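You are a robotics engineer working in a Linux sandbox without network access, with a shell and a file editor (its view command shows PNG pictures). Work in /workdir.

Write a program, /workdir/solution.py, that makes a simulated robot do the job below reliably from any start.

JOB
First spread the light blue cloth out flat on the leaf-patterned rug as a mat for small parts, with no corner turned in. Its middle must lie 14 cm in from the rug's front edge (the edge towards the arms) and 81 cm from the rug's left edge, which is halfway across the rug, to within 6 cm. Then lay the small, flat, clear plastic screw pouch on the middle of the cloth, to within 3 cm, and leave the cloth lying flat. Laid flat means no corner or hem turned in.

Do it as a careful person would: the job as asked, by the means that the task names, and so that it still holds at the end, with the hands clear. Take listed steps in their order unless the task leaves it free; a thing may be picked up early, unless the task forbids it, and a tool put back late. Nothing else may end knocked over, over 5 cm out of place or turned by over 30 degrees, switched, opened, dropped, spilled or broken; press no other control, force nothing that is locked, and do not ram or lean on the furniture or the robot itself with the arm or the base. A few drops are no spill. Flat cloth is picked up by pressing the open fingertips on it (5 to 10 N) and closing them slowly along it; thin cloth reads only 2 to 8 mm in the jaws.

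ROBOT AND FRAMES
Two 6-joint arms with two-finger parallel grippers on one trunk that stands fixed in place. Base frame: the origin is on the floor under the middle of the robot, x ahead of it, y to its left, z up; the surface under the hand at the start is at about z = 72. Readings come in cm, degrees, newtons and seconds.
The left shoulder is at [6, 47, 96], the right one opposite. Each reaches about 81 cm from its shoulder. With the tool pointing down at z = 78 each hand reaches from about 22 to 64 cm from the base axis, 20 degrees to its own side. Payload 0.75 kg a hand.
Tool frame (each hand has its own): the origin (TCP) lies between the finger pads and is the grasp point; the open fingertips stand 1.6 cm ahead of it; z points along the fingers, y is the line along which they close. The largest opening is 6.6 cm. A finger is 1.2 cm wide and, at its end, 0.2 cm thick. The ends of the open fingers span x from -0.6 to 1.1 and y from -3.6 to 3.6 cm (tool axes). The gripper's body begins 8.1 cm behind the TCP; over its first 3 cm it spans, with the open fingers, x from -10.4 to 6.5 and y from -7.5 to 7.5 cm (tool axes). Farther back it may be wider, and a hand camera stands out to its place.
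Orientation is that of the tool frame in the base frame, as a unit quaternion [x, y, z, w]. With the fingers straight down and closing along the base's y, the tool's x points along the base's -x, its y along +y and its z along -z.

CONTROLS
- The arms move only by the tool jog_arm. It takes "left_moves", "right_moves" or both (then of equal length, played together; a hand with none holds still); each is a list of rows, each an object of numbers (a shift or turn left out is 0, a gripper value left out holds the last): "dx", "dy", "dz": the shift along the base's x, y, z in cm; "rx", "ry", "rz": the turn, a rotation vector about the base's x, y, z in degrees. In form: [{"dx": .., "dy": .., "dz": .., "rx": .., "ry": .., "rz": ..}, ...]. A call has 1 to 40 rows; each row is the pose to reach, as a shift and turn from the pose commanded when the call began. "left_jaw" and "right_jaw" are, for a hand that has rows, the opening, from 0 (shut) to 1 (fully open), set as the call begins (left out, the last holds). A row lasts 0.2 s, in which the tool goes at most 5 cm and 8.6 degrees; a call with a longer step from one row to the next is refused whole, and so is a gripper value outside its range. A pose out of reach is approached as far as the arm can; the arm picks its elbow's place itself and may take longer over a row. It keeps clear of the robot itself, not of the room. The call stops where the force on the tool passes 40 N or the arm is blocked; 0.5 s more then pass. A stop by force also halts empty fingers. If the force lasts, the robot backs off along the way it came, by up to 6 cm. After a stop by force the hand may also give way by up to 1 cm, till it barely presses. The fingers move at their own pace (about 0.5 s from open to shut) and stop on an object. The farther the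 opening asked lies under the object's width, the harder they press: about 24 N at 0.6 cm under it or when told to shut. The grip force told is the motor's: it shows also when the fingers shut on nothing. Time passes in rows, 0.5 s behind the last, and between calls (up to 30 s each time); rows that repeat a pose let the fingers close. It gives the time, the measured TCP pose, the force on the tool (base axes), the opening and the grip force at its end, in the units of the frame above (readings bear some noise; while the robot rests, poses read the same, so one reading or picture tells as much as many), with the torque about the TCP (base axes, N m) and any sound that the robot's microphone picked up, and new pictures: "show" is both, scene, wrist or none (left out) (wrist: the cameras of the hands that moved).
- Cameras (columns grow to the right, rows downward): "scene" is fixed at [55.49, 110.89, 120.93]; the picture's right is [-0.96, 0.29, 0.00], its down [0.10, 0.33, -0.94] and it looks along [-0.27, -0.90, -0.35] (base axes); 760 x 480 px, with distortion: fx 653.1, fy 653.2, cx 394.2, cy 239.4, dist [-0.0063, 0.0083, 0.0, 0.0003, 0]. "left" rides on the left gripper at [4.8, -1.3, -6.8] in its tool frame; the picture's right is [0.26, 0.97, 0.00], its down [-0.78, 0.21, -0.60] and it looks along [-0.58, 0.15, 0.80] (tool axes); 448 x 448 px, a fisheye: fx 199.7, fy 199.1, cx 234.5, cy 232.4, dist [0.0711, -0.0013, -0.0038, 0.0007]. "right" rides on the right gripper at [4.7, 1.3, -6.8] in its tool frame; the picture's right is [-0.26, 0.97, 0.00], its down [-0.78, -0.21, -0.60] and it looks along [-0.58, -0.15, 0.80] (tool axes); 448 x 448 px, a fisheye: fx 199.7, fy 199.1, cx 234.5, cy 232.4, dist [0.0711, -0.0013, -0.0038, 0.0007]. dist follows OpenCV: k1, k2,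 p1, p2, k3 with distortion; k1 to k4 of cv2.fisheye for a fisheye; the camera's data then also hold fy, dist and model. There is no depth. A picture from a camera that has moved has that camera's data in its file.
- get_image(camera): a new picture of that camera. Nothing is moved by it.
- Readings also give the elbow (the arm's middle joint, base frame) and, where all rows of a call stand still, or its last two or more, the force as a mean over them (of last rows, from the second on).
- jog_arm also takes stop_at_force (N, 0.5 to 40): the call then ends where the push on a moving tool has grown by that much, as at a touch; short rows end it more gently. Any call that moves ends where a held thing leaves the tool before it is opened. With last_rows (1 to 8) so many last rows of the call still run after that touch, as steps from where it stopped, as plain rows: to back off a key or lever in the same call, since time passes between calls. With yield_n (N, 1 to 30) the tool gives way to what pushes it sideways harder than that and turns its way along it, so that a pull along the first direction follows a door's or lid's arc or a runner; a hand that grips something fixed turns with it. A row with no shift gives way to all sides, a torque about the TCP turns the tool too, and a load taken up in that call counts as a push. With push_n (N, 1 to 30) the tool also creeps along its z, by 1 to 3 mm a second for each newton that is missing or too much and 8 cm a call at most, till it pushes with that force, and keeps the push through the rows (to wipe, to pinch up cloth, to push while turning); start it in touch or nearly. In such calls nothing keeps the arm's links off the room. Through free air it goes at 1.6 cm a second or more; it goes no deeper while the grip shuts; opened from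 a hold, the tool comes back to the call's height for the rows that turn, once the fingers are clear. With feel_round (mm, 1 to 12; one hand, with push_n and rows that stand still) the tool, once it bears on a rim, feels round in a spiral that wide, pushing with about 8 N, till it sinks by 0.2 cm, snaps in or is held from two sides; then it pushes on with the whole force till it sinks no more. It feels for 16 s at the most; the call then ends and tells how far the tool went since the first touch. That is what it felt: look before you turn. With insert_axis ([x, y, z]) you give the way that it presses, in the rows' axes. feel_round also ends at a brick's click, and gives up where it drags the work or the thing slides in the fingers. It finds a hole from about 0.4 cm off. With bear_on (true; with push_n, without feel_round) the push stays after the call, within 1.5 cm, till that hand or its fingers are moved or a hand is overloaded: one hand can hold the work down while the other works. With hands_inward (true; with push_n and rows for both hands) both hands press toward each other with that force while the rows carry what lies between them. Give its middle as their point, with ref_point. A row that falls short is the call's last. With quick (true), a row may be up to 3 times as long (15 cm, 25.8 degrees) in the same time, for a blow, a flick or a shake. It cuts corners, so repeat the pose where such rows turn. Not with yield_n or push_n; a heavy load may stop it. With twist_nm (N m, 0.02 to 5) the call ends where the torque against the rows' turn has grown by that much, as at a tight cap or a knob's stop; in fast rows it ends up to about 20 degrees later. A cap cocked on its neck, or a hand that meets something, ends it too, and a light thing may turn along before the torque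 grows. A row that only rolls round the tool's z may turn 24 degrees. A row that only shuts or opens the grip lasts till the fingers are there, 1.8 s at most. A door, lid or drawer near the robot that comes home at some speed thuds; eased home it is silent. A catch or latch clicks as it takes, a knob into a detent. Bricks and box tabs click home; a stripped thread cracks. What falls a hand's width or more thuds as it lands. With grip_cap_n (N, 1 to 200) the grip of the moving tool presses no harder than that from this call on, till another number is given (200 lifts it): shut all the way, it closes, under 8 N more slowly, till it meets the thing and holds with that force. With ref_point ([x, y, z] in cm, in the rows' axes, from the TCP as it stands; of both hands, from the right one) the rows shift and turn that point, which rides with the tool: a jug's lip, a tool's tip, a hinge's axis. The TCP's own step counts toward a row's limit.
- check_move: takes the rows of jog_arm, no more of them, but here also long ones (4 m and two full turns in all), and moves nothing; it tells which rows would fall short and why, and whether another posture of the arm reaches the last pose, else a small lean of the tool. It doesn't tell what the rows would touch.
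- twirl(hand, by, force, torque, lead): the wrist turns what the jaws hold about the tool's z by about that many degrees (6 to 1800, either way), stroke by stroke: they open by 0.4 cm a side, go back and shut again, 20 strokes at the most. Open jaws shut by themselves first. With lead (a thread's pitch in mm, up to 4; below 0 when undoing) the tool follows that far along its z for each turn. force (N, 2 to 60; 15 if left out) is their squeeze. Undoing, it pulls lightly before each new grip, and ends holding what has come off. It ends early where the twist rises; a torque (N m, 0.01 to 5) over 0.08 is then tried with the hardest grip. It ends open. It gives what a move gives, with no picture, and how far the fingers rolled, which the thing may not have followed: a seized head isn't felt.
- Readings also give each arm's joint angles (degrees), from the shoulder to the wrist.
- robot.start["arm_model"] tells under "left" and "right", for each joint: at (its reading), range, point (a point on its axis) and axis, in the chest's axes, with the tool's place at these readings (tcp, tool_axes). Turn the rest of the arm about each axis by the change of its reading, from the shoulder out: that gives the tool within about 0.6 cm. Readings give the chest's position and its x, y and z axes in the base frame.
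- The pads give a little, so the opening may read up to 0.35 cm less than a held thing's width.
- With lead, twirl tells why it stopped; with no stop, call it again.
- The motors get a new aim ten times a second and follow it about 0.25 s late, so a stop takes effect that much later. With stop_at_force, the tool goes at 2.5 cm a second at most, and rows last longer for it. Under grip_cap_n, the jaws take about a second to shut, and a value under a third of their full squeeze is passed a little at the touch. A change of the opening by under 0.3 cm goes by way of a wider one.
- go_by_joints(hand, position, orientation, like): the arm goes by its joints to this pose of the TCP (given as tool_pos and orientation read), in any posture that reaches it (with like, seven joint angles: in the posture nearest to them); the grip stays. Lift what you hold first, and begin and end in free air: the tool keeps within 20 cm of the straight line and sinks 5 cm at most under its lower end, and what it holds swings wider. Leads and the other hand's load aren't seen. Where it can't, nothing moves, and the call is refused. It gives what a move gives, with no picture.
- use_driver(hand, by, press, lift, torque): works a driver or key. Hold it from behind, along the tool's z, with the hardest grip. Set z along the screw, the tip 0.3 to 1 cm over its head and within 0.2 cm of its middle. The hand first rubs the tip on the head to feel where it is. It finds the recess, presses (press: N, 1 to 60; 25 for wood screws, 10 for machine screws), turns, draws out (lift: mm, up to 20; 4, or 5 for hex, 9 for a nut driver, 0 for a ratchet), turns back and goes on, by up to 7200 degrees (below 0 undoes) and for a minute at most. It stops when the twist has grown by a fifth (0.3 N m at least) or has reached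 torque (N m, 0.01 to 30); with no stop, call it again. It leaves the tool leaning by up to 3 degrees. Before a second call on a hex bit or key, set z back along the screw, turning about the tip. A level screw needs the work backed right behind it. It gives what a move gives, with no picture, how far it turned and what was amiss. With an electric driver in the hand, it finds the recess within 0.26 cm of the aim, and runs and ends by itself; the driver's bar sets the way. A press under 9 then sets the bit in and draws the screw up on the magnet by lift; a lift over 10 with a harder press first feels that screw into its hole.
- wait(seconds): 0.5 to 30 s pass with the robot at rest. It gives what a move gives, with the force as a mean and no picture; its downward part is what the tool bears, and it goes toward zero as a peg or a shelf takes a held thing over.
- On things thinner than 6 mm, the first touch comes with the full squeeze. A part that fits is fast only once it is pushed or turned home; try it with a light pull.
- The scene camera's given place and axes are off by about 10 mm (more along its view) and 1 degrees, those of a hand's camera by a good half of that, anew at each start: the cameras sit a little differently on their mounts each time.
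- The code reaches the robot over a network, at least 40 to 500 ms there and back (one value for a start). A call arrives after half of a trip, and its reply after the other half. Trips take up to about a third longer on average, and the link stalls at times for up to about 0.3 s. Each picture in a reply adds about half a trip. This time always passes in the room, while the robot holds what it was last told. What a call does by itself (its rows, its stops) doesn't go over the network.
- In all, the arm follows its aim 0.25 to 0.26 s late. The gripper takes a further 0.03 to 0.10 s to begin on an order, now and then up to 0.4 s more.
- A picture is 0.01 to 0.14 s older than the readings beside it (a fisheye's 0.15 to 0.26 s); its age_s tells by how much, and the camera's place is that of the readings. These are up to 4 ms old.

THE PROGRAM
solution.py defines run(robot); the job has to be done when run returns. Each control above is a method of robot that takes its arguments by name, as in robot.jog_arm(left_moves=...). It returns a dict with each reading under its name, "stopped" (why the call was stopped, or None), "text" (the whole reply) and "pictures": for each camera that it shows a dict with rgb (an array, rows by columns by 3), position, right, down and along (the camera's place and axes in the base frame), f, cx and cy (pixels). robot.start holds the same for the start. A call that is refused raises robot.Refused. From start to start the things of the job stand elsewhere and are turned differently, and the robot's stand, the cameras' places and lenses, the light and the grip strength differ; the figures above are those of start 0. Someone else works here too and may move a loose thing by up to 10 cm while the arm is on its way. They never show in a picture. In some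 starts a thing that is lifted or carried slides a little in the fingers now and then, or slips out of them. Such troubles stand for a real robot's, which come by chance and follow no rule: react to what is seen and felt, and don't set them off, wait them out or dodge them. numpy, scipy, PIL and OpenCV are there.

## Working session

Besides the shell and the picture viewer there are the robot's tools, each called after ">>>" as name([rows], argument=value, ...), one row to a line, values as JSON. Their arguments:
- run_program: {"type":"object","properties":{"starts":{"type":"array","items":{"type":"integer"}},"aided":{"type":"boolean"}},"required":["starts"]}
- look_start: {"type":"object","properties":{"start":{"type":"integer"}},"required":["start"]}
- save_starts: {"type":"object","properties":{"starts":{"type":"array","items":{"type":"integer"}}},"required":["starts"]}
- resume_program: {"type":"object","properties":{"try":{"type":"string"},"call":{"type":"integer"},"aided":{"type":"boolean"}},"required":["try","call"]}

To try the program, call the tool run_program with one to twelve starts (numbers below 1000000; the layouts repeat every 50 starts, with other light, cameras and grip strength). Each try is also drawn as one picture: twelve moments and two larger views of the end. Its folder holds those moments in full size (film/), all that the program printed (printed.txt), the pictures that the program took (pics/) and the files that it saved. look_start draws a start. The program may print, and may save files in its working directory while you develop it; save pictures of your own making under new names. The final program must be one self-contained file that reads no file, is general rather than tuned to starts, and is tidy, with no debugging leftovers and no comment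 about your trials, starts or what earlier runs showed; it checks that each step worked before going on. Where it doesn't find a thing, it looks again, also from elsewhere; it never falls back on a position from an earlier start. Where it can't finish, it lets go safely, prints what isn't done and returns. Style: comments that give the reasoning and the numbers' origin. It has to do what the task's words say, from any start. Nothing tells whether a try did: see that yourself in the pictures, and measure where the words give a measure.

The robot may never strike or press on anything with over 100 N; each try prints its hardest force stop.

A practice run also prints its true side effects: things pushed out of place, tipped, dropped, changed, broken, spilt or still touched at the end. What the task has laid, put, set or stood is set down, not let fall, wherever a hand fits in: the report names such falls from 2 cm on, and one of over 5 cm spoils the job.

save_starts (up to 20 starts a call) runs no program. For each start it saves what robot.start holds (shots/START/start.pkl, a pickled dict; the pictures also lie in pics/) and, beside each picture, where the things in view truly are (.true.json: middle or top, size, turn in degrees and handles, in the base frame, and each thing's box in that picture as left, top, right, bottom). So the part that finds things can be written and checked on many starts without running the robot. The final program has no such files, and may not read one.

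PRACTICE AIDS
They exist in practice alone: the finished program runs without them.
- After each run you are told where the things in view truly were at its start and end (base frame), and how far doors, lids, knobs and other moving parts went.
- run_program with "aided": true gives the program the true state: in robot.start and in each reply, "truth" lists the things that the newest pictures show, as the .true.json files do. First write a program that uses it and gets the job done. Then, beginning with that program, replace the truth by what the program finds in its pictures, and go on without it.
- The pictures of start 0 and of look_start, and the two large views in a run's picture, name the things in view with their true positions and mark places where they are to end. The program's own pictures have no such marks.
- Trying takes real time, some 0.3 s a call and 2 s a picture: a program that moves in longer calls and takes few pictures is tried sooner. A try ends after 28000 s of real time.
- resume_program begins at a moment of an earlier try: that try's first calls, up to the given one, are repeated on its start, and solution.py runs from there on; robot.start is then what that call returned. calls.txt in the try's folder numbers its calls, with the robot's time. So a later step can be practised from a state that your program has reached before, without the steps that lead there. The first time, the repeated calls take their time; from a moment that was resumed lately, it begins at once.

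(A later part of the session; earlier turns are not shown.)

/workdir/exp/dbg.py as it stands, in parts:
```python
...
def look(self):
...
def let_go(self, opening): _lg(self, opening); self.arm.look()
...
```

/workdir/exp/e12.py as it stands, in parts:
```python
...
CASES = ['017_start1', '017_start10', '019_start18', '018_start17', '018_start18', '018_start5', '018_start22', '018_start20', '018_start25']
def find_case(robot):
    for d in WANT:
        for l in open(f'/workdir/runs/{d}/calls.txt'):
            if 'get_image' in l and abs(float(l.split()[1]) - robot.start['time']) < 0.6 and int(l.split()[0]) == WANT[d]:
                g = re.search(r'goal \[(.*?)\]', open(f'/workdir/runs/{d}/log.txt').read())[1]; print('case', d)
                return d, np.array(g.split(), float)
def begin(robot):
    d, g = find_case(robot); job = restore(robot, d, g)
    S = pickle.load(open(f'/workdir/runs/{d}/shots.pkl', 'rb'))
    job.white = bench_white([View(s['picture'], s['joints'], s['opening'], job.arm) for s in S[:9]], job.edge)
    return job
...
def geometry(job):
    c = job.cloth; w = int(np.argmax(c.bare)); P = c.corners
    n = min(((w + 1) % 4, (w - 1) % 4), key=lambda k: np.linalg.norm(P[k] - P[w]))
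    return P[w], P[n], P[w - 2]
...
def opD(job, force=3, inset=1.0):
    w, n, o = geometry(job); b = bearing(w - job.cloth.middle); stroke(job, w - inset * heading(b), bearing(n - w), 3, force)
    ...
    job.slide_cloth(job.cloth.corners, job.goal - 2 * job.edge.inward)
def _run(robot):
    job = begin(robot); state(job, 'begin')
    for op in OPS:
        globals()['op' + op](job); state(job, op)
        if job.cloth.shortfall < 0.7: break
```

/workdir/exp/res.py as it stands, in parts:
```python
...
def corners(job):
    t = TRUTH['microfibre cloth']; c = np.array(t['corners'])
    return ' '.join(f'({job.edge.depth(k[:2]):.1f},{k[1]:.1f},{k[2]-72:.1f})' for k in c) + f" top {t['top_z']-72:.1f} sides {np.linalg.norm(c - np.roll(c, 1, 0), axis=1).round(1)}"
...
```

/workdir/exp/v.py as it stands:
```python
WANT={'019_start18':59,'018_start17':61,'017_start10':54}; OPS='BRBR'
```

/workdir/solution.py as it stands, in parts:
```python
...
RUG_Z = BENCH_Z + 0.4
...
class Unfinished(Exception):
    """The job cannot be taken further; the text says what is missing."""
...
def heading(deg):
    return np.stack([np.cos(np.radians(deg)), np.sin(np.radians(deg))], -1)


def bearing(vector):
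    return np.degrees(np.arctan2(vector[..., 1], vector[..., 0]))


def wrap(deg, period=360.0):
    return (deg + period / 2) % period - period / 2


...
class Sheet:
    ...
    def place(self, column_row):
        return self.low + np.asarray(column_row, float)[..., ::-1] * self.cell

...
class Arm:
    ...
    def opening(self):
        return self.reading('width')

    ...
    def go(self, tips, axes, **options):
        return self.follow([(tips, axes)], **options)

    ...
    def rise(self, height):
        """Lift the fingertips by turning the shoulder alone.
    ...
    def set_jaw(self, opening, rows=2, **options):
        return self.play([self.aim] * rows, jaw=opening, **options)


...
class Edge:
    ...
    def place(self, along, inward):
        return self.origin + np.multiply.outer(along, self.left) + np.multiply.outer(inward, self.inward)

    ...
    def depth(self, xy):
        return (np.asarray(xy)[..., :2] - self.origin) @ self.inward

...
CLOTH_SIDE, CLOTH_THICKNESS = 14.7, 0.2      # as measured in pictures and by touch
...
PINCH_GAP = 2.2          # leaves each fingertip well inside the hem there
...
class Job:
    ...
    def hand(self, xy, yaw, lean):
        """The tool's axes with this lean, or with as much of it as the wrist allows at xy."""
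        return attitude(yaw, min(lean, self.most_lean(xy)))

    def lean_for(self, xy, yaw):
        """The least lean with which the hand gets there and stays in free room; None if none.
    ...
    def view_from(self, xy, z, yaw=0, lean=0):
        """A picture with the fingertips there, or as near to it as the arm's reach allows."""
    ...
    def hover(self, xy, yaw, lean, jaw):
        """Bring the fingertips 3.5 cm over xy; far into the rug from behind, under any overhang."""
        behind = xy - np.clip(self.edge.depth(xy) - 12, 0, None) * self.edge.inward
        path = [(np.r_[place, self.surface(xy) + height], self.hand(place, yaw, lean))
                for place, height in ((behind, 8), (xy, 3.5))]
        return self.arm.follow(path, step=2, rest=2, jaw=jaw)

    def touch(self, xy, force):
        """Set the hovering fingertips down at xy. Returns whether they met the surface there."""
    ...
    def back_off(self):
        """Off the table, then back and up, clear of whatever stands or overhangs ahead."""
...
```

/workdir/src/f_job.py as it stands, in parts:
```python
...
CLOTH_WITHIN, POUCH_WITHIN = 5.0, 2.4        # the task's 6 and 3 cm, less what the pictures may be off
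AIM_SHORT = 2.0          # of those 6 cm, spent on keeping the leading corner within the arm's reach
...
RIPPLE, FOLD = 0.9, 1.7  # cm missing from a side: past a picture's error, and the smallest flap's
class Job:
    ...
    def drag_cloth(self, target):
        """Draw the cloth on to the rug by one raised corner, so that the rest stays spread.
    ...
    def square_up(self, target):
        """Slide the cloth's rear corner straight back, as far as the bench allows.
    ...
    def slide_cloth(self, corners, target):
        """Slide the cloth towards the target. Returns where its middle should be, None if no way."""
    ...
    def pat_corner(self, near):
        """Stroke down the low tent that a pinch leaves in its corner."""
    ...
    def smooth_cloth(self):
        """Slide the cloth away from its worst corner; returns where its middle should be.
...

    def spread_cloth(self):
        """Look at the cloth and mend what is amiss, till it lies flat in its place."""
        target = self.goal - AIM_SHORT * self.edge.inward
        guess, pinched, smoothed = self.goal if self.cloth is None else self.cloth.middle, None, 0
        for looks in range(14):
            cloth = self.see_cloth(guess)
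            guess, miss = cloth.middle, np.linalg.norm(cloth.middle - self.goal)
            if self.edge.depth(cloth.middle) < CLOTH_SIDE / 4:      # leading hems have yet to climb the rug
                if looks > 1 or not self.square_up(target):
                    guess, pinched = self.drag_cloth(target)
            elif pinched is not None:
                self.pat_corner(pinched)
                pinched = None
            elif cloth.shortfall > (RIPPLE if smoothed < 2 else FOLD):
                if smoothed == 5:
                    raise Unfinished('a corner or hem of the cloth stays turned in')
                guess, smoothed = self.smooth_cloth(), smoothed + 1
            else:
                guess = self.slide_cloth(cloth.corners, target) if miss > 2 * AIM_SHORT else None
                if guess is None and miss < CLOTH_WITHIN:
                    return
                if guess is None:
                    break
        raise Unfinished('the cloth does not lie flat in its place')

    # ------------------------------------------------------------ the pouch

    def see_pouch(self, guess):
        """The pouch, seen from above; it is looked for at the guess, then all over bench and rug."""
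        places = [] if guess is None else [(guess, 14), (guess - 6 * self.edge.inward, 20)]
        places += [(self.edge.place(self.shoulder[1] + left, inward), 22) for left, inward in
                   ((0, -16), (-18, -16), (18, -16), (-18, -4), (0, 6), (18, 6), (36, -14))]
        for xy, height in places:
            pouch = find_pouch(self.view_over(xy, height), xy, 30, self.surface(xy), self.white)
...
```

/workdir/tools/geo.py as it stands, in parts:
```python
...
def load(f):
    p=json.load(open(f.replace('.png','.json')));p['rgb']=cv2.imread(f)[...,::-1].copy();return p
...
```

>>> resume_program(try="018_start17", call=61, aided=true)

```text
start 17: the program ran to its end; ended at 213 s after 66 calls; force stops 0; side effects: none; picture: runs/026_start17/film.png
truly, at the start (base frame, cm): microfibre cloth middle [37.2, -23.2, 72.1]; rug front top [61.0, -22.0, 72.4], turned -90.0 degrees; screw bag middle [32.0, -67.2, 72.2], turned -51.0 degrees; dropper cap middle [69.3, 13.8, 78.9], turned 0.0 degrees; oil bottle middle [69.3, 13.8, 75.5], turned 0.0 degrees; alcohol pad middle [39.0, 35.0, 73.4], turned -90.0 degrees; memory module middle [84.4, -38.6, 91.6], turned -88.0 degrees; computer mouse middle [65.4, -65.9, 74.1], turned -94.0 degrees; blue brush middle [27.0, 36.3, 72.3], turned -82.0 degrees; plastic spudger middle [31.0, 36.0, 72.2], turned -94.0 degrees; laptop lid middle [84.3, -31.4, 89.9], turned to -0.0 degrees (shut 0.0, open 130.0)
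truly, at the end (base frame, cm): microfibre cloth middle [61.9, -35.2, 72.7]; rug front top [61.0, -22.0, 72.4], turned -90.0 degrees; screw bag middle [32.0, -67.2, 72.2], turned -51.0 degrees; alcohol pad middle [39.0, 35.0, 73.4], turned -90.0 degrees; plastic spudger middle [31.0, 36.0, 72.2], turned -94.0 degrees; blue brush middle [27.0, 36.3, 72.3], turned -82.0 degrees; computer mouse middle [65.4, -65.9, 74.1], turned -94.0 degrees; star pillow middle [56.3, 59.5, 75.5]
truly, parts that move: laptop lid turns from 0 (shut) to 130 (open) degrees: -0 at the start, -0 to -0 on the way, -0 at the end; near controller right stick turns from -22 (shut) to 22 (open) degrees: -0 at the start, -0 to -0 on the way, -0 at the end; fan rotor turns from 0 (shut) to 360 (open) degrees: -0 at the start, -0 to -0 on the way, -0 at the end; near controller left stick turns from -22 (shut) to 22 (open) degrees: -0 at the start, -0 to -0 on the way, -0 at the end
case 018_start17
begin (18.1,-39.6,1.4) (14.1,-25.8,0.5) (-0.0,-30.3,0.5) (2.3,-35.5,0.5) top 1.8 sides [16.5 14.5 14.7  5.7] seen 9.4 area 156
B (14.6,-38.3,1.2) (12.6,-23.9,0.5) (-1.9,-26.2,0.4) (4.3,-35.8,0.6) top 1.8 sides [10.7 14.6 14.6 11.5] seen 8.8 area 159
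R (19.1,-41.5,0.8) (16.3,-27.2,0.5) (1.9,-30.3,0.5) (8.5,-39.4,0.6) top 1.8 sides [10.9 14.7 14.6 11.4] seen 9.0 area 161
B (15.4,-39.8,0.9) (14.9,-25.1,0.5) (0.3,-26.0,0.5) (5.3,-36.3,0.6) top 1.8 sides [10.8 14.7 14.6 11.6] seen 8.9 area 160
R (16.9,-43.4,0.8) (17.5,-28.8,0.5) (2.9,-28.6,0.5) (7.3,-39.1,0.6) top 1.8 sides [10.7 14.6 14.6 11.5] seen 4.1 area 161
```

```bash
cd /workdir && python3 - <<'E'
s=open('exp/e12.py').read()
i=s.index('def find_case'); j=s.index('def begin')
s=s[:i]+'''def find_case(robot):
    d = WANT; g = re.search(r'goal \\[(.*?)\\]', open(f'/workdir/runs/{d}/log.txt').read())[1]
    return d, np.array(g.split(), float)
'''+s[j:]
open('exp/e12.py','w').write(s)
E
echo "WANT='019_start18'; OPS='BRBRAR'" > exp/v.py
cat src/*.py exp/dbg.py exp/res.py exp/e12.py exp/v.py > solution.py
```

```text
(no output)
```

>>> resume_program(try="019_start18", call=59, aided=true)

```text
start 18: the program ran to its end; ended at 258 s after 83 calls; force stops 0; side effects: none; picture: runs/027_start18/film.png
truly, at the start (base frame, cm): microfibre cloth middle [37.2, -18.2, 72.1]; rug front top [61.0, -17.0, 72.4], turned -90.0 degrees; screw bag middle [44.9, -59.5, 72.2], turned 75.0 degrees; dropper cap middle [69.3, 18.8, 78.9], turned 0.0 degrees; oil bottle middle [69.3, 18.8, 75.5], turned 0.0 degrees; alcohol pad middle [39.0, 40.0, 73.4], turned -90.0 degrees
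truly, at the end (base frame, cm): microfibre cloth middle [59.5, -35.9, 72.5]; rug front top [61.0, -17.0, 72.4], turned -90.0 degrees; screw bag middle [44.9, -59.5, 72.2], turned 75.0 degrees; alcohol pad middle [39.0, 40.0, 73.4], turned -90.0 degrees; plastic spudger middle [31.0, 41.0, 72.2], turned -94.0 degrees; blue brush middle [27.0, 41.3, 72.3], turned -82.0 degrees; computer mouse middle [65.4, -60.9, 74.1], turned -94.0 degrees; solid state drive middle [37.0, -90.0, 72.7], turned -92.0 degrees
truly, parts that move: laptop lid turns from 0 (shut) to 130 (open) degrees: -0 at the start, -0 to -0 on the way, -0 at the end; fan rotor turns from 0 (shut) to 360 (open) degrees: -0 at the start, -0 to -0 on the way, -0 at the end
begin (20.0,-34.3,0.7) (14.3,-21.7,1.4) (3.5,-23.8,0.5) (6.2,-38.1,0.6) top 1.7 sides [14.1 14.2 10.9 14.7] seen 3.7 area 186
B (16.6,-33.6,1.7) (11.1,-20.8,0.6) (-0.9,-23.9,0.3) (3.0,-37.9,0.6) top 2.1 sides [14.1 14.3 12.3 14.8] seen 2.5 area 200
R (21.1,-34.7,0.9) (14.3,-22.4,0.8) (3.2,-25.5,0.5) (7.2,-39.4,0.6) top 1.7 sides [14.5 14.4 11.4 14.7] seen 3.2 area 193
B (17.9,-33.7,1.5) (10.7,-21.8,0.6) (-1.0,-26.1,0.4) (4.5,-39.5,0.6) top 1.9 sides [14.4 14.3 12.2 14.8] seen 2.5 area 202
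R (20.8,-34.9,0.8) (13.3,-23.0,1.0) (2.1,-26.9,0.5) (7.1,-40.5,0.6) top 1.7 sides [14.5 14.5 11.7 14.8] seen 3.1 area 196
A (19.1,-39.1,0.6) (13.2,-26.2,0.5) (-0.3,-32.6,0.5) (5.7,-45.7,0.6) top 1.2 sides [14.6 14.5 14.7 14.8] seen 0.4 area 220
```

```bash
cd /workdir && python3 - <<'E'
p='src/f_job.py'; s=open(p).read()
i=s.index('    def spread_cloth'); j=s.index('    # ------------------------------------------------------------ the pouch')
s=s[:i]+'''    def spread_cloth(self):
        """Look at the cloth and mend what is amiss, till it lies flat in its place."""
        target = self.goal - AIM_SHORT * self.edge.inward
        guess, pinched, smoothed = self.goal if self.cloth is None else self.cloth.middle, None, 0
        for looks in range(20):
            cloth = self.see_cloth(guess)
            guess, miss = cloth.middle, np.linalg.norm(cloth.middle - self.goal)
            if self.edge.depth(cloth.middle) < CLOTH_SIDE / 4:      # its hems have yet to climb the rug
                if looks > 1 or not self.square_up(target):
                    guess, pinched = self.drag_cloth(target)
                continue
            if pinched is not None:
                self.pat_corner(pinched)
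                pinched = None
                continue
            # The place comes before the folds, so that smoothing cannot walk the cloth into other things.
            guess = self.slide_cloth(cloth.corners, target) if miss > 2 * AIM_SHORT else None
            if guess is not None:
                continue
            if miss > CLOTH_WITHIN:
                raise Unfinished('the cloth cannot be brought to its place')
            if cloth.shortfall < (RIPPLE if smoothed < 2 else FOLD):
                return
            if smoothed == 5:
                raise Unfinished('a corner or hem of the cloth stays turned in')
            guess, smoothed = self.smooth_cloth(), smoothed + 1
        raise Unfinished('the cloth does not come to lie flat in its place')

'''+s[j:]
open(p,'w').write(s)
s=open('exp/e12.py').read()
s+='''
def _run(robot):
    job = begin(robot); see = job.see_cloth
    def see_cloth(g):
        c = see(g); print(corners(job), f'seen {c.shortfall:.1f} area {c.area:.0f}'); return c
    job.see_cloth = see_cloth
    job.spread_cloth()
'''
open('exp/e13.py','w').write(s)
E
echo "WANT='019_start18'" > exp/v.py
cat src/*.py exp/dbg.py exp/res.py exp/e13.py exp/v.py > solution.py
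```

```text
(no output)
```

>>> resume_program(try="019_start18", call=59, aided=true)

```text
start 18: the program ran to its end; ended at 407 s after 156 calls; force stops 0; side effects: none; picture: runs/028_start18/film.png
truly, at the start (base frame, cm): microfibre cloth middle [37.2, -18.2, 72.1]; rug front top [61.0, -17.0, 72.4], turned -90.0 degrees; screw bag middle [44.9, -59.5, 72.2], turned 75.0 degrees; dropper cap middle [69.3, 18.8, 78.9], turned 0.0 degrees; oil bottle middle [69.3, 18.8, 75.5], turned 0.0 degrees; alcohol pad middle [39.0, 40.0, 73.4], turned -90.0 degrees
truly, at the end (base frame, cm): microfibre cloth middle [63.3, -30.1, 72.6]; rug front top [61.0, -17.0, 72.4], turned -90.0 degrees; screw bag middle [44.9, -59.5, 72.2], turned 75.0 degrees; alcohol pad middle [39.0, 40.0, 73.4], turned -90.0 degrees; plastic spudger middle [31.0, 41.0, 72.2], turned -94.0 degrees; blue brush middle [27.0, 41.3, 72.3], turned -82.0 degrees; computer mouse middle [65.4, -60.9, 74.1], turned -94.0 degrees; solid state drive middle [37.0, -90.0, 72.7], turned -92.0 degrees
truly, parts that move: laptop lid turns from 0 (shut) to 130 (open) degrees: -0 at the start, -0 to -0 on the way, -0 at the end; fan rotor turns from 0 (shut) to 360 (open) degrees: -0 at the start, -0 to -0 on the way, -0 at the end
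(20.0,-34.3,0.7) (14.3,-21.7,1.4) (3.5,-23.8,0.5) (6.2,-38.1,0.6) top 1.7 sides [14.1 14.2 10.9 14.7] seen 3.6 area 186
(16.9,-40.3,0.6) (12.0,-27.5,0.8) (-0.4,-30.6,0.5) (3.0,-44.7,0.6) top 1.8 sides [14.4 14.  12.7 14.7] seen 2.1 area 199
(20.1,-36.6,0.5) (18.9,-22.6,0.5) (6.5,-22.6,0.5) (6.5,-37.4,0.6) top 1.5 sides [13.6 14.1 12.4 14.8] seen 2.4 area 195
(16.1,-41.7,0.8) (14.0,-28.0,0.6) (1.3,-28.4,0.5) (1.8,-43.1,0.6) top 1.8 sides [14.4 14.  12.7 14.8] seen 2.3 area 199
(19.7,-36.9,0.5) (19.2,-22.8,0.8) (6.5,-22.5,0.5) (6.1,-37.3,0.6) top 1.6 sides [13.6 14.2 12.7 14.8] seen 2.0 area 198
(15.8,-42.0,0.9) (14.3,-28.1,0.7) (1.5,-28.1,0.5) (1.4,-42.8,0.6) top 1.8 sides [14.4 14.1 12.8 14.7] seen 2.1 area 199
(20.4,-36.3,0.6) (18.9,-22.4,0.8) (6.1,-22.7,0.5) (6.4,-37.4,0.6) top 1.5 sides [14.  14.1 12.8 14.7] seen 1.9 area 199
(16.4,-41.6,0.9) (14.3,-27.8,0.9) (1.5,-28.4,0.5) (2.1,-43.1,0.6) top 1.8 sides [14.4 14.1 12.8 14.8] seen 2.0 area 199
(19.4,-36.8,0.5) (18.8,-22.8,0.6) (6.0,-22.4,0.5) (5.6,-37.2,0.6) top 1.5 sides [13.8 14.1 12.8 14.8] seen 2.2 area 197
(15.2,-42.0,0.9) (13.8,-28.0,0.8) (1.0,-28.0,0.5) (0.8,-42.7,0.6) top 1.8 sides [14.4 14.2 12.8 14.7] seen 2.1 area 199
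(20.3,-37.0,0.5) (19.5,-23.0,0.7) (6.8,-22.6,0.5) (6.3,-37.3,0.6) top 1.5 sides [14.  14.1 12.7 14.7] seen 1.9 area 198
CRASH obot)
         ~~~~^^^^^^^
  File "solution.py", line 1344, in _run
    job.spread_cloth()
    ~~~~~~~~~~~~~~~~^^
  File "solution.py", line 1110, in spread_cloth
    raise Unfinished('a corner or hem of the cloth stays turned in')
<run_path>.Unfinished: a corner or hem of the cloth stays turned in
```

```bash
cd /workdir && grep -n get_image runs/028_start18/calls.txt | sed -n '18,26p'; cat > exp/e14.py <<'E'
exec(open('/workdir/exp/e12.py').read())
def opV(job):
    w, n, o = geometry(job); a = job.arm
    job.view_from(w + [-7, 7], RUG_Z + 4, -45, 25); job.view_from(w + [-1, 0], RUG_Z + 5, 0, 20); job.view_from(w + [-3, 6], RUG_Z + 3, -80, 30); job.back_off()
def opP(job, lift=3.5, inset=1.8, out=4):
    a = job.arm; w, n, o = geometry(job); b = bearing(w - job.cloth.middle); p = w - inset * heading(b)
    yaw = bearing(p - job.shoulder); yaw = yaw + wrap(b - yaw, 180); lean = job.lean_for(p + out * heading(b), yaw) or 30
    job.hover(p, yaw, lean, PINCH_GAP); job.touch(p, 5)
    for part in (0.6, 0.3, 0, 0): a.set_jaw(part * PINCH_GAP)
    a.rise(1.0); a.go(np.r_[p, RUG_Z + lift], job.hand(p, yaw, lean), step=0.8); a.look(); print('  up', corners(job), a.opening())
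    q = p + out * heading(b); a.go(np.r_[q, RUG_Z + 1.5], job.hand(q, yaw, lean), step=0.8)
    job.let_go(PINCH_GAP + 1); job.back_off()
def opS(job, inset=1.2, gap=5.0, force=6):
    "spread the fingers along the short side"
    a = job.arm; w, n, o = geometry(job); along = bearing(n - w); side = (o - n) / np.linalg.norm(o - n)
    p = w + inset * heading(along) + 1.0 * side; yaw = wrap(along + 90, 180); lean = job.lean_for(p, yaw) or 20
    job.hover(p, yaw, lean, 1.2); job.touch(p, force)
    for g in np.linspace(1.2, gap, 6)[1:]: a.set_jaw(g)
    job.back_off()
def opF(job): opD(job, 2, 0.6)
E
echo "WANT='019_start18'; OPS='AVDEPS'" > exp/v.py
cat src/*.py exp/dbg.py exp/res.py exp/e14.py exp/v.py > solution.py
```

```text
59:59 110.2 s get_image
63:63 115.1 s get_image
78:78 146.0 s get_image
93:93 175.3 s get_image
106:106 200.7 s get_image
120:120 228.7 s get_image
136:136 257.1 s get_image
152:152 287.6 s get_image
168:168 316.4 s get_image
```

>>> resume_program(try="019_start18", call=59, aided=true)

```text
start 18: the program ran to its end; ended at 291 s after 106 calls; force stops 1, the hardest at 40 N; side effects: none; picture: runs/029_start18/film.png
truly, at the start (base frame, cm): microfibre cloth middle [37.2, -18.2, 72.1]; rug front top [61.0, -17.0, 72.4], turned -90.0 degrees; screw bag middle [44.9, -59.5, 72.2], turned 75.0 degrees; dropper cap middle [69.3, 18.8, 78.9], turned 0.0 degrees; oil bottle middle [69.3, 18.8, 75.5], turned 0.0 degrees; alcohol pad middle [39.0, 40.0, 73.4], turned -90.0 degrees
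truly, at the end (base frame, cm): microfibre cloth middle [60.1, -29.6, 72.6]; rug front top [61.0, -17.0, 72.4], turned -90.0 degrees; screw bag middle [44.9, -59.5, 72.2], turned 75.0 degrees; alcohol pad middle [39.0, 40.0, 73.4], turned -90.0 degrees; plastic spudger middle [31.0, 41.0, 72.2], turned -94.0 degrees; blue brush middle [27.0, 41.3, 72.3], turned -82.0 degrees; computer mouse middle [65.4, -60.9, 74.1], turned -94.0 degrees; solid state drive middle [37.0, -90.0, 72.7], turned -92.0 degrees
truly, parts that move: laptop lid turns from 0 (shut) to 130 (open) degrees: -0 at the start, -0 to -0 on the way, -0 at the end; fan rotor turns from 0 (shut) to 360 (open) degrees: -0 at the start, -0 to -0 on the way, -0 at the end; near controller right stick turns from -22 (shut) to 22 (open) degrees: -0 at the start, -0 to -0 on the way, -0 at the end
begin (20.0,-34.3,0.7) (14.3,-21.7,1.4) (3.5,-23.8,0.5) (6.2,-38.1,0.6) top 1.7 sides [14.1 14.2 10.9 14.7] seen 3.6 area 186
A (17.8,-38.6,0.7) (13.0,-25.8,0.7) (0.5,-28.9,0.5) (4.0,-43.0,0.6) top 1.7 sides [14.3 13.9 12.8 14.7] seen 2.1 area 198
V (17.8,-38.6,0.7) (13.0,-25.8,0.7) (0.5,-28.9,0.5) (4.0,-43.0,0.6) top 1.7 sides [14.3 13.9 12.8 14.7] seen 2.2 area 198
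D (17.8,-37.8,0.7) (10.6,-26.1,0.5) (0.1,-29.1,0.5) (4.3,-42.9,0.6) top 2.2 sides [14.2 14.1 10.8 14.7] seen 3.9 area 185
E (18.3,-34.8,0.6) (12.3,-22.3,0.5) (0.8,-25.8,0.5) (5.1,-39.6,0.6) top 1.6 sides [13.9 14.2 11.9 14.7] seen 3.0 area 191
  up (18.5,-34.2,0.6) (12.3,-22.1,0.5) (0.5,-25.9,0.5) (5.3,-39.5,0.6) top 1.6 sides [13.9 13.9 12.2 14.7] 0.0
P (18.5,-34.2,0.6) (12.3,-22.1,0.5) (0.5,-25.9,0.5) (5.3,-39.5,0.6) top 1.6 sides [13.9 13.9 12.2 14.7] seen 2.8 area 191
S (18.6,-34.6,0.5) (14.1,-21.5,0.5) (2.1,-24.1,0.5) (5.0,-38.3,0.6) top 1.6 sides [13.9 14.1 12.2 14.7] seen 2.6 area 192
```

```bash
cd /workdir && grep -n "stopped" runs/029_start18/log.txt | cut -c1-200; python3 - <<'E'
import pickle,cv2,numpy as np
S=pickle.load(open('runs/029_start18/shots.pkl','rb')); print(len(S))
ims=[cv2.resize(np.clip(np.array(s['picture']['rgb'])[...,::-1]*1.4,0,255).astype('u1')[30:400,50:420],(520,520),interpolation=cv2.INTER_CUBIC) for s in S[1:7]]
cv2.imwrite('/tmp/m.png',np.vstack([np.hstack(ims[:3]),np.hstack(ims[3:6])]))
E
```

```text
79:    t=241 n=2 tips=[ 61.03 -19.15  72.72] low=72.41 lean=34 roll=0.6 yaw=75 lag=[0. 0. 0.] F=[-6.5 -1.3  0.3] w=1.72 j=37/48 {'jaw': 2.1} stopped in row 1 (right hand): the force on the tool passed
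12
```

View /tmp/m.png

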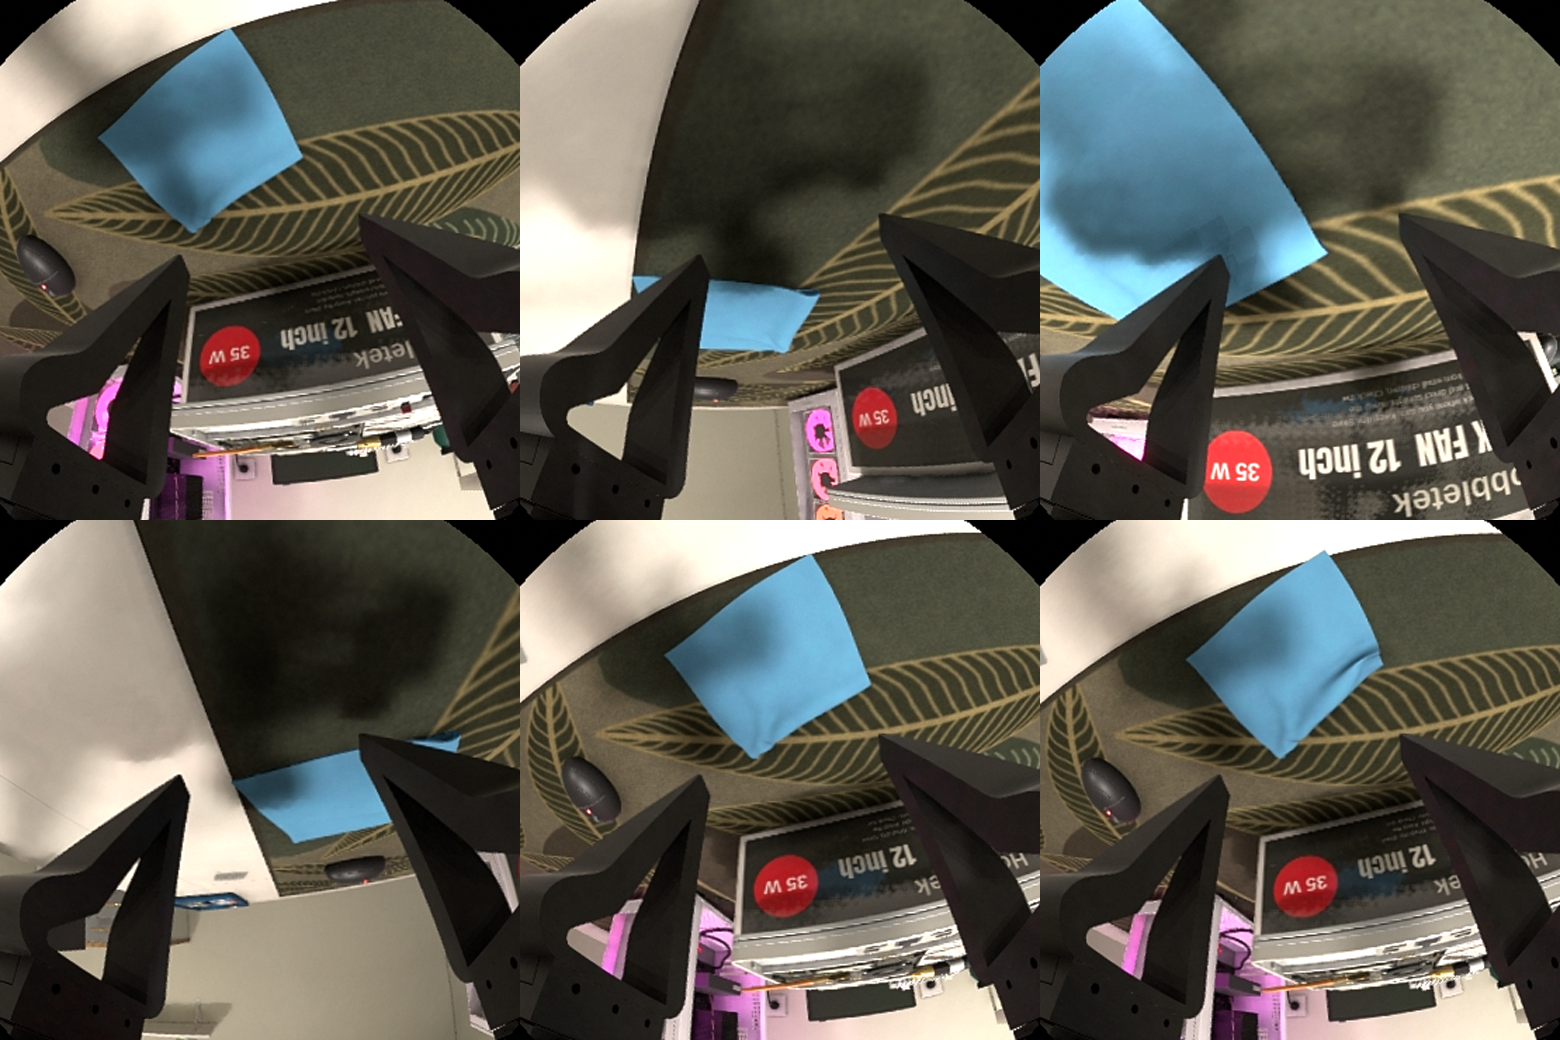

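```bash
cd /workdir && echo "" > exp/v.py && cat src/*.py exp/dbg.py exp/v.py > solution.py
```

```text
(no output)
```

>>> run_program(starts=[2,4,6,8,14,15,16,17,18,19,20,21], aided=true)

```text
start 2: the program ran to its end; ended at 242 s after 130 calls; force stops 0; side effects: none; picture: runs/030_start2/film.png
truly, at the start (base frame, cm): microfibre cloth middle [37.2, -23.2, 72.1]; rug front top [61.0, -22.0, 72.4], turned -90.0 degrees; screw bag middle [36.1, -54.9, 72.2], turned -31.0 degrees; blue brush middle [27.0, 36.3, 72.3], turned -82.0 degrees; alcohol pad middle [39.0, 35.0, 73.4], turned -90.0 degrees; plastic spudger middle [31.0, 36.0, 72.2], turned -94.0 degrees; dropper cap middle [69.3, 13.8, 78.9], turned 0.0 degrees
truly, at the end (base frame, cm): microfibre cloth middle [62.5, -36.1, 72.5]; rug front top [61.0, -22.0, 72.4], turned -90.0 degrees; screw bag middle [62.2, -36.3, 72.8], turned 11.0 degrees; alcohol pad middle [39.0, 35.0, 73.4], turned -90.0 degrees; plastic spudger middle [31.0, 36.0, 72.2], turned -94.0 degrees; blue brush middle [27.0, 36.3, 72.3], turned -82.0 degrees; computer mouse middle [65.4, -65.9, 74.1], turned -94.0 degrees; star pillow middle [56.3, 59.5, 75.5]
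truly, parts that move: laptop lid turns from 0 (shut) to 130 (open) degrees: -0 at the start, -0 to -0 on the way, -0 at the end; board power button slides from 0 (shut) to 1 (open) mm: -0 at the start, -0 to -0 on the way, -0 at the end; front fan screw turns from 0 (shut) to 1800 (open) degrees: -0 at the start, -0 to -0 on the way, -0 at the end; near controller right stick turns from -22 (shut) to 22 (open) degrees: -0 at the start, -0 to -0 on the way, -0 at the end; right fan screw turns from 0 (shut) to 1800 (open) degrees: -0 at the start, -0 to -0 on the way, -0 at the end; near controller left stick turns from -22 (shut) to 22 (open) degrees: -0 at the start, -0 to -0 on the way, -0 at the end; fan rotor turns from 0 (shut) to 360 (open) degrees: -0 at the start, -0 to -0 on the way, -0 at the end
Done: the cloth lies flat on the rug, with the pouch on its middle.

start 4: the program ran to its end; ended at 264 s after 156 calls; force stops 0; side effects: none; picture: runs/030_start4/film.png
truly, at the start (base frame, cm): microfibre cloth middle [42.2, -23.2, 72.1]; rug front top [66.0, -22.0, 72.4], turned -90.0 degrees; screw bag middle [46.8, -56.7, 72.2], turned -50.0 degrees; alcohol pad middle [44.0, 35.0, 73.4], turned -90.0 degrees; blue brush middle [32.0, 36.3, 72.3], turned -82.0 degrees; plastic spudger middle [36.0, 36.0, 72.2], turned -94.0 degrees
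truly, at the end (base frame, cm): microfibre cloth middle [68.7, -35.2, 72.5]; rug front top [66.0, -22.0, 72.4], turned -90.0 degrees; screw bag middle [68.4, -34.9, 72.8], turned 10.0 degrees; blue brush middle [32.0, 36.3, 72.3], turned -82.0 degrees; plastic spudger middle [36.0, 36.0, 72.2], turned -94.0 degrees; alcohol pad middle [44.0, 35.0, 73.4], turned -90.0 degrees; computer mouse middle [70.4, -65.9, 74.1], turned -94.0 degrees
truly, parts that move: laptop lid turns from 0 (shut) to 130 (open) degrees: -0 at the start, -0 to -0 on the way, -0 at the end; near controller right stick turns from -22 (shut) to 22 (open) degrees: -0 at the start, -0 to -0 on the way, -0 at the end; near controller left stick turns from -22 (shut) to 22 (open) degrees: -0 at the start, -0 to -0 on the way, -0 at the end; fan rotor turns from 0 (shut) to 360 (open) degrees: -0 at the start, -0 to -0 on the way, -0 at the end
Done: the cloth lies flat on the rug, with the pouch on its middle.

start 6: the program ran to its end; ended at 229 s after 139 calls; force stops 0; side effects: none; picture: runs/030_start6/film.png
truly, at the start (base frame, cm): microfibre cloth middle [37.2, -18.2, 72.1]; rug front top [61.0, -17.0, 72.4], turned -90.0 degrees; screw bag middle [32.6, -36.5, 72.2], turned 167.0 degrees; dropper cap middle [69.3, 18.8, 78.9], turned 0.0 degrees; oil bottle middle [69.3, 18.8, 75.5], turned 0.0 degrees; alcohol pad middle [39.0, 40.0, 73.4], turned -90.0 degrees; memory module middle [84.4, -33.6, 91.6], turned -88.0 degrees; laptop lid middle [84.3, -26.4, 89.9], turned to -0.0 degrees (shut 0.0, open 130.0); plastic spudger middle [31.0, 41.0, 72.2], turned -94.0 degrees
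truly, at the end (base frame, cm): microfibre cloth middle [62.8, -30.6, 72.5]; rug front top [61.0, -17.0, 72.4], turned -90.0 degrees; screw bag middle [62.2, -30.7, 72.8], turned -163.0 degrees; alcohol pad middle [39.0, 40.0, 73.4], turned -90.0 degrees; plastic spudger middle [31.0, 41.0, 72.2], turned -94.0 degrees; blue brush middle [27.0, 41.3, 72.3], turned -82.0 degrees; computer mouse middle [65.4, -60.9, 74.1], turned -94.0 degrees; solid state drive middle [37.0, -90.0, 72.7], turned -92.0 degrees
truly, parts that move: laptop lid turns from 0 (shut) to 130 (open) degrees: -0 at the start, -0 to -0 on the way, -0 at the end; near controller right stick turns from -22 (shut) to 22 (open) degrees: -0 at the start, -0 to -0 on the way, -0 at the end; near controller left stick turns from -22 (shut) to 22 (open) degrees: -0 at the start, -0 to -0 on the way, -0 at the end; fan rotor turns from 0 (shut) to 360 (open) degrees: -0 at the start, -0 to -0 on the way, -0 at the end
Done: the cloth lies flat on the rug, with the pouch on its middle.

start 8: the program ran to its end; ended at 230 s after 129 calls; force stops 0; side effects: none; picture: runs/030_start8/film.png
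truly, at the start (base frame, cm): microfibre cloth middle [37.1, -28.2, 72.1]; rug front top [61.0, -27.0, 72.4], turned -90.0 degrees; screw bag middle [35.8, -48.7, 72.2], turned -134.0 degrees; alcohol pad middle [39.0, 30.0, 73.4], turned -90.0 degrees; dropper cap middle [69.3, 8.8, 78.9], turned 0.0 degrees; plastic spudger middle [31.0, 31.0, 72.2], turned -94.0 degrees; blue brush middle [27.0, 31.3, 72.3], turned -82.0 degrees; oil bottle middle [69.3, 8.8, 75.5], turned 0.0 degrees
truly, at the end (base frame, cm): microfibre cloth middle [61.7, -40.2, 72.5]; rug front top [61.0, -27.0, 72.4], turned -90.0 degrees; screw bag middle [61.3, -39.9, 72.8], turned -172.0 degrees; alcohol pad middle [39.0, 30.0, 73.4], turned -90.0 degrees; plastic spudger middle [31.0, 31.0, 72.2], turned -94.0 degrees; blue brush middle [27.0, 31.3, 72.3], turned -82.0 degrees; star pillow middle [56.3, 54.5, 75.5]; computer mouse middle [65.4, -70.9, 74.1], turned -94.0 degrees
truly, parts that move: laptop lid turns from 0 (shut) to 130 (open) degrees: -0 at the start, -0 to -0 on the way, -0 at the end; near controller right stick turns from -22 (shut) to 22 (open) degrees: -0 at the start, -0 to -0 on the way, -0 at the end; near controller left stick turns from -22 (shut) to 22 (open) degrees: -0 at the start, -0 to -0 on the way, -0 at the end; board power button slides from 0 (shut) to 1 (open) mm: -0 at the start, -0 to -0 on the way, -0 at the end; fan rotor turns from 0 (shut) to 360 (open) degrees: -0 at the start, -0 to -0 on the way, -0 at the end
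Done: the cloth lies flat on the rug, with the pouch on its middle.

start 14: the program ran to its end; ended at 301 s after 165 calls; force stops 0; side effects: none; picture: runs/030_start14/film.png
truly, at the start (base frame, cm): microfibre cloth middle [37.2, -23.2, 72.1]; rug front top [61.0, -22.0, 72.4], turned -90.0 degrees; screw bag middle [38.3, -44.0, 72.2], turned 110.0 degrees; dropper cap middle [69.3, 13.8, 78.9], turned 0.0 degrees; alcohol pad middle [39.0, 35.0, 73.4], turned -90.0 degrees; plastic spudger middle [31.0, 36.0, 72.2], turned -94.0 degrees; blue brush middle [27.0, 36.3, 72.3], turned -82.0 degrees; oil bottle middle [69.3, 13.8, 75.5], turned 0.0 degrees; laptop lid middle [84.3, -31.3, 89.9], turned to -0.0 degrees (shut 0.0, open 130.0); memory module middle [84.4, -38.5, 91.6], turned -88.0 degrees
truly, at the end (base frame, cm): microfibre cloth middle [63.1, -35.6, 72.5]; rug front top [61.0, -22.0, 72.4], turned -90.0 degrees; screw bag middle [63.3, -35.3, 72.8], turned -166.0 degrees; alcohol pad middle [39.0, 35.0, 73.4], turned -90.0 degrees; plastic spudger middle [31.0, 36.0, 72.2], turned -94.0 degrees; blue brush middle [27.0, 36.3, 72.3], turned -82.0 degrees; computer mouse middle [65.4, -65.9, 74.1], turned -94.0 degrees; star pillow middle [56.3, 59.5, 75.5]
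truly, parts that move: laptop lid turns from 0 (shut) to 130 (open) degrees: -0 at the start, -0 to -0 on the way, -0 at the end; near controller right stick turns from -22 (shut) to 22 (open) degrees: -0 at the start, -0 to -0 on the way, -0 at the end; near controller left stick turns from -22 (shut) to 22 (open) degrees: -0 at the start, -0 to -0 on the way, -0 at the end; lower case fan turns from 0 (shut) to 360 (open) degrees: 0 at the start, 0 to 0 on the way, 0 at the end
Done: the cloth lies flat on the rug, with the pouch on its middle.

start 15: the program ran to its end; ended at 246 s after 131 calls; force stops 0; side effects: none; picture: runs/030_start15/film.png
truly, at the start (base frame, cm): microfibre cloth middle [37.2, -18.2, 72.1]; rug front top [61.0, -17.0, 72.4], turned -90.0 degrees; screw bag middle [36.4, -61.5, 72.2], turned 79.0 degrees
truly, at the end (base frame, cm): microfibre cloth middle [62.7, -29.8, 72.5]; rug front top [61.0, -17.0, 72.4], turned -90.0 degrees; screw bag middle [62.6, -29.7, 72.8], turned -163.0 degrees; alcohol pad middle [39.0, 40.0, 73.4], turned -90.0 degrees; plastic spudger middle [31.0, 41.0, 72.2], turned -94.0 degrees; blue brush middle [27.0, 41.3, 72.3], turned -82.0 degrees; computer mouse middle [65.4, -60.9, 74.1], turned -94.0 degrees; solid state drive middle [37.0, -90.0, 72.7], turned -92.0 degrees
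truly, parts that move: laptop lid turns from 0 (shut) to 130 (open) degrees: -0 at the start, -0 to -0 on the way, -0 at the end; near controller right stick turns from -22 (shut) to 22 (open) degrees: -0 at the start, -0 to -0 on the way, -0 at the end; fan rotor turns from 0 (shut) to 360 (open) degrees: -0 at the start, -0 to -0 on the way, -0 at the end; near controller left stick turns from -22 (shut) to 22 (open) degrees: -0 at the start, -0 to -0 on the way, -0 at the end
Done: the cloth lies flat on the rug, with the pouch on its middle.

start 16: the program ran to its end; ended at 242 s after 146 calls; force stops 0; side effects: none; picture: runs/030_start16/film.png
truly, at the start (base frame, cm): microfibre cloth middle [42.2, -28.2, 72.1]; rug front top [66.0, -27.0, 72.4], turned -90.0 degrees; screw bag middle [35.7, -48.3, 72.2], turned -148.0 degrees; alcohol pad middle [44.0, 30.0, 73.4], turned -90.0 degrees; blue brush middle [32.0, 31.3, 72.3], turned -82.0 degrees; plastic spudger middle [36.0, 31.0, 72.2], turned -94.0 degrees; dropper cap middle [74.3, 8.8, 78.9], turned 0.0 degrees
truly, at the end (base frame, cm): microfibre cloth middle [67.5, -39.3, 72.5]; rug front top [66.0, -27.0, 72.4], turned -90.0 degrees; screw bag middle [67.1, -39.3, 72.8], turned -174.0 degrees; blue brush middle [32.0, 31.3, 72.3], turned -82.0 degrees; plastic spudger middle [36.0, 31.0, 72.2], turned -94.0 degrees; alcohol pad middle [44.0, 30.0, 73.4], turned -90.0 degrees
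truly, parts that move: near controller right stick turns from -22 (shut) to 22 (open) degrees: -0 at the start, -0 to -0 on the way, -0 at the end; laptop lid turns from 0 (shut) to 130 (open) degrees: -0 at the start, -0 to -0 on the way, -0 at the end; near controller left stick turns from -22 (shut) to 22 (open) degrees: -0 at the start, -0 to -0 on the way, -0 at the end; fan rotor turns from 0 (shut) to 360 (open) degrees: -0 at the start, -0 to -0 on the way, -0 at the end
Done: the cloth lies flat on the rug, with the pouch on its middle.

start 17: the program ran to its end; ended at 221 s after 132 calls; force stops 0; side effects: none; picture: runs/030_start17/film.png
truly, at the start (base frame, cm): microfibre cloth middle [37.2, -23.2, 72.1]; rug front top [61.0, -22.0, 72.4], turned -90.0 degrees; screw bag middle [32.0, -67.2, 72.2], turned -51.0 degrees; dropper cap middle [69.3, 13.8, 78.9], turned 0.0 degrees; oil bottle middle [69.3, 13.8, 75.5], turned 0.0 degrees; alcohol pad middle [39.0, 35.0, 73.4], turned -90.0 degrees; memory module middle [84.4, -38.6, 91.6], turned -88.0 degrees; computer mouse middle [65.4, -65.9, 74.1], turned -94.0 degrees; blue brush middle [27.0, 36.3, 72.3], turned -82.0 degrees; plastic spudger middle [31.0, 36.0, 72.2], turned -94.0 degrees; laptop lid middle [84.3, -31.4, 89.9], turned to -0.0 degrees (shut 0.0, open 130.0)
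truly, at the end (base frame, cm): microfibre cloth middle [62.1, -36.0, 72.5]; rug front top [61.0, -22.0, 72.4], turned -90.0 degrees; screw bag middle [61.8, -36.1, 72.8], turned 12.0 degrees; alcohol pad middle [39.0, 35.0, 73.4], turned -90.0 degrees; plastic spudger middle [31.0, 36.0, 72.2], turned -94.0 degrees; blue brush middle [27.0, 36.3, 72.3], turned -82.0 degrees; computer mouse middle [65.4, -65.9, 74.1], turned -94.0 degrees; star pillow middle [56.3, 59.5, 75.5]
truly, parts that move: laptop lid turns from 0 (shut) to 130 (open) degrees: -0 at the start, -0 to -0 on the way, -0 at the end; near controller right stick turns from -22 (shut) to 22 (open) degrees: -0 at the start, -0 to -0 on the way, -0 at the end; near controller left stick turns from -22 (shut) to 22 (open) degrees: -0 at the start, -0 to -0 on the way, -0 at the end; fan rotor turns from 0 (shut) to 360 (open) degrees: -0 at the start, -0 to -0 on the way, -0 at the end
Done: the cloth lies flat on the rug, with the pouch on its middle.

start 18: the program ran to its end; ended at 242 s after 133 calls; force stops 0; side effects: none; picture: runs/030_start18/film.png
truly, at the start (base frame, cm): microfibre cloth middle [37.2, -18.2, 72.1]; rug front top [61.0, -17.0, 72.4], turned -90.0 degrees; screw bag middle [44.9, -59.5, 72.2], turned 75.0 degrees; dropper cap middle [69.3, 18.8, 78.9], turned 0.0 degrees; oil bottle middle [69.3, 18.8, 75.5], turned 0.0 degrees; alcohol pad middle [39.0, 40.0, 73.4], turned -90.0 degrees
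truly, at the end (base frame, cm): microfibre cloth middle [62.8, -30.3, 72.5]; rug front top [61.0, -17.0, 72.4], turned -90.0 degrees; screw bag middle [63.1, -29.8, 72.8], turned -163.0 degrees; alcohol pad middle [39.0, 40.0, 73.4], turned -90.0 degrees; plastic spudger middle [31.0, 41.0, 72.2], turned -94.0 degrees; blue brush middle [27.0, 41.3, 72.3], turned -82.0 degrees; computer mouse middle [65.4, -60.9, 74.1], turned -94.0 degrees; solid state drive middle [37.0, -90.0, 72.7], turned -92.0 degrees
truly, parts that move: laptop lid turns from 0 (shut) to 130 (open) degrees: -0 at the start, -0 to -0 on the way, -0 at the end; near controller right stick turns from -22 (shut) to 22 (open) degrees: -0 at the start, -0 to -0 on the way, -0 at the end; near controller left stick turns from -22 (shut) to 22 (open) degrees: -0 at the start, -0 to -0 on the way, -0 at the end; lower case fan turns from 0 (shut) to 360 (open) degrees: 0 at the start, 0 to 0 on the way, 0 at the end
Done: the cloth lies flat on the rug, with the pouch on its middle.

start 19: the program ran to its end; ended at 212 s after 132 calls; force stops 0; side effects: none; picture: runs/030_start19/film.png
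truly, at the start (base frame, cm): microfibre cloth middle [37.2, -18.2, 72.1]; rug front top [61.0, -17.0, 72.4], turned -90.0 degrees; screw bag middle [46.1, -38.5, 72.2], turned 174.0 degrees; dropper cap middle [69.3, 18.8, 78.9], turned 0.0 degrees; oil bottle middle [69.3, 18.8, 75.5], turned 0.0 degrees; alcohol pad middle [39.0, 40.0, 73.4], turned -90.0 degrees; plastic spudger middle [31.0, 41.0, 72.2], turned -94.0 degrees; blue brush middle [27.0, 41.3, 72.3], turned -82.0 degrees; dropper cap middle [76.8, 29.6, 79.1], turned -20.0 degrees; memory module middle [84.4, -33.6, 91.6], turned -88.0 degrees; laptop lid middle [84.3, -26.4, 89.9], turned to -0.0 degrees (shut 0.0, open 130.0)
truly, at the end (base frame, cm): microfibre cloth middle [62.6, -30.5, 72.5]; screw bag middle [62.6, -30.4, 72.8], turned -162.0 degrees; alcohol pad middle [39.0, 40.0, 73.4], turned -90.0 degrees; plastic spudger middle [31.0, 41.0, 72.2], turned -94.0 degrees; blue brush middle [27.0, 41.3, 72.3], turned -82.0 degrees; computer mouse middle [65.4, -60.9, 74.1], turned -94.0 degrees; solid state drive middle [37.0, -90.0, 72.7], turned -92.0 degrees
truly, parts that move: laptop lid turns from 0 (shut) to 130 (open) degrees: -0 at the start, -0 to -0 on the way, -0 at the end; board power button slides from 0 (shut) to 1 (open) mm: -0 at the start, -0 to -0 on the way, -0 at the end; front fan screw turns from 0 (shut) to 1800 (open) degrees: -0 at the start, -0 to -0 on the way, -0 at the end; right fan screw turns from 0 (shut) to 1800 (open) degrees: -0 at the start, -0 to -0 on the way, -0 at the end; near controller right stick turns from -22 (shut) to 22 (open) degrees: -0 at the start, -0 to -0 on the way, -0 at the end; near controller left stick turns from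 -22 (shut) to 22 (open) degrees: -0 at the start, -0 to -0 on the way, -0 at the end; fan rotor turns from 0 (shut) to 360 (open) degrees: -0 at the start, -0 to -0 on the way, -0 at the end
Done: the cloth lies flat on the rug, with the pouch on its middle.

start 20: the program ran to its end; ended at 284 s after 141 calls; force stops 0; side effects: none; picture: runs/030_start20/film.png
truly, at the start (base frame, cm): microfibre cloth middle [37.2, -28.2, 72.1]; rug front top [61.0, -27.0, 72.4], turned -90.0 degrees; screw bag middle [36.9, -64.1, 72.2], turned -122.0 degrees; blue brush middle [27.0, 31.3, 72.3], turned -82.0 degrees; alcohol pad middle [39.0, 30.0, 73.4], turned -90.0 degrees; plastic spudger middle [31.0, 31.0, 72.2], turned -94.0 degrees; dropper cap middle [69.3, 8.8, 78.9], turned 0.0 degrees
truly, at the end (base frame, cm): microfibre cloth middle [62.7, -41.0, 72.5]; rug front top [61.0, -27.0, 72.4], turned -90.0 degrees; screw bag middle [62.8, -40.9, 72.8], turned -173.0 degrees; alcohol pad middle [39.0, 30.0, 73.4], turned -90.0 degrees; plastic spudger middle [31.0, 31.0, 72.2], turned -94.0 degrees; blue brush middle [27.0, 31.3, 72.3], turned -82.0 degrees; star pillow middle [56.3, 54.5, 75.5]; computer mouse middle [65.4, -70.9, 74.1], turned -94.0 degrees
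truly, parts that move: laptop lid turns from 0 (shut) to 130 (open) degrees: -0 at the start, -0 to -0 on the way, -0 at the end; near controller right stick turns from -22 (shut) to 22 (open) degrees: -0 at the start, -0 to -0 on the way, -0 at the end; near controller left stick turns from -22 (shut) to 22 (open) degrees: -0 at the start, -0 to -0 on the way, -0 at the end; fan rotor turns from 0 (shut) to 360 (open) degrees: -0 at the start, -0 to -0 on the way, -0 at the end
Done: the cloth lies flat on the rug, with the pouch on its middle.

start 21: the program ran to its end; ended at 270 s after 156 calls; force stops 0; side effects: none; picture: runs/030_start21/film.png
truly, at the start (base frame, cm): microfibre cloth middle [42.1, -28.2, 72.1]; rug front top [66.0, -27.0, 72.4], turned -90.0 degrees; screw bag middle [41.2, -48.6, 72.2], turned 20.0 degrees; alcohol pad middle [44.0, 30.0, 73.4], turned -90.0 degrees; plastic spudger middle [36.0, 31.0, 72.2], turned -94.0 degrees; blue brush middle [32.0, 31.3, 72.3], turned -82.0 degrees; dropper cap middle [74.3, 8.8, 78.9], turned 0.0 degrees; oil bottle middle [74.3, 8.8, 75.5], turned 0.0 degrees
truly, at the end (base frame, cm): microfibre cloth middle [68.2, -40.6, 72.5]; rug front top [66.0, -27.0, 72.4], turned -90.0 degrees; screw bag middle [68.1, -40.3, 72.8], turned 7.0 degrees; blue brush middle [32.0, 31.3, 72.3], turned -82.0 degrees; plastic spudger middle [36.0, 31.0, 72.2], turned -94.0 degrees; alcohol pad middle [44.0, 30.0, 73.4], turned -90.0 degrees
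truly, parts that move: near controller right stick turns from -22 (shut) to 22 (open) degrees: -0 at the start, -0 to -0 on the way, -0 at the end; near controller left stick turns from -22 (shut) to 22 (open) degrees: -0 at the start, -0 to -0 on the way, -0 at the end; laptop lid turns from 0 (shut) to 130 (open) degrees: -0 at the start, -0 to -0 on the way, -0 at the end; board power button slides from 0 (shut) to 1 (open) mm: -0 at the start, -0 to -0 on the way, -0 at the end; fan rotor turns from 0 (shut) to 360 (open) degrees: -0 at the start, -0 to -0 on the way, -0 at the end
Done: the cloth lies flat on the rug, with the pouch on its middle.
```

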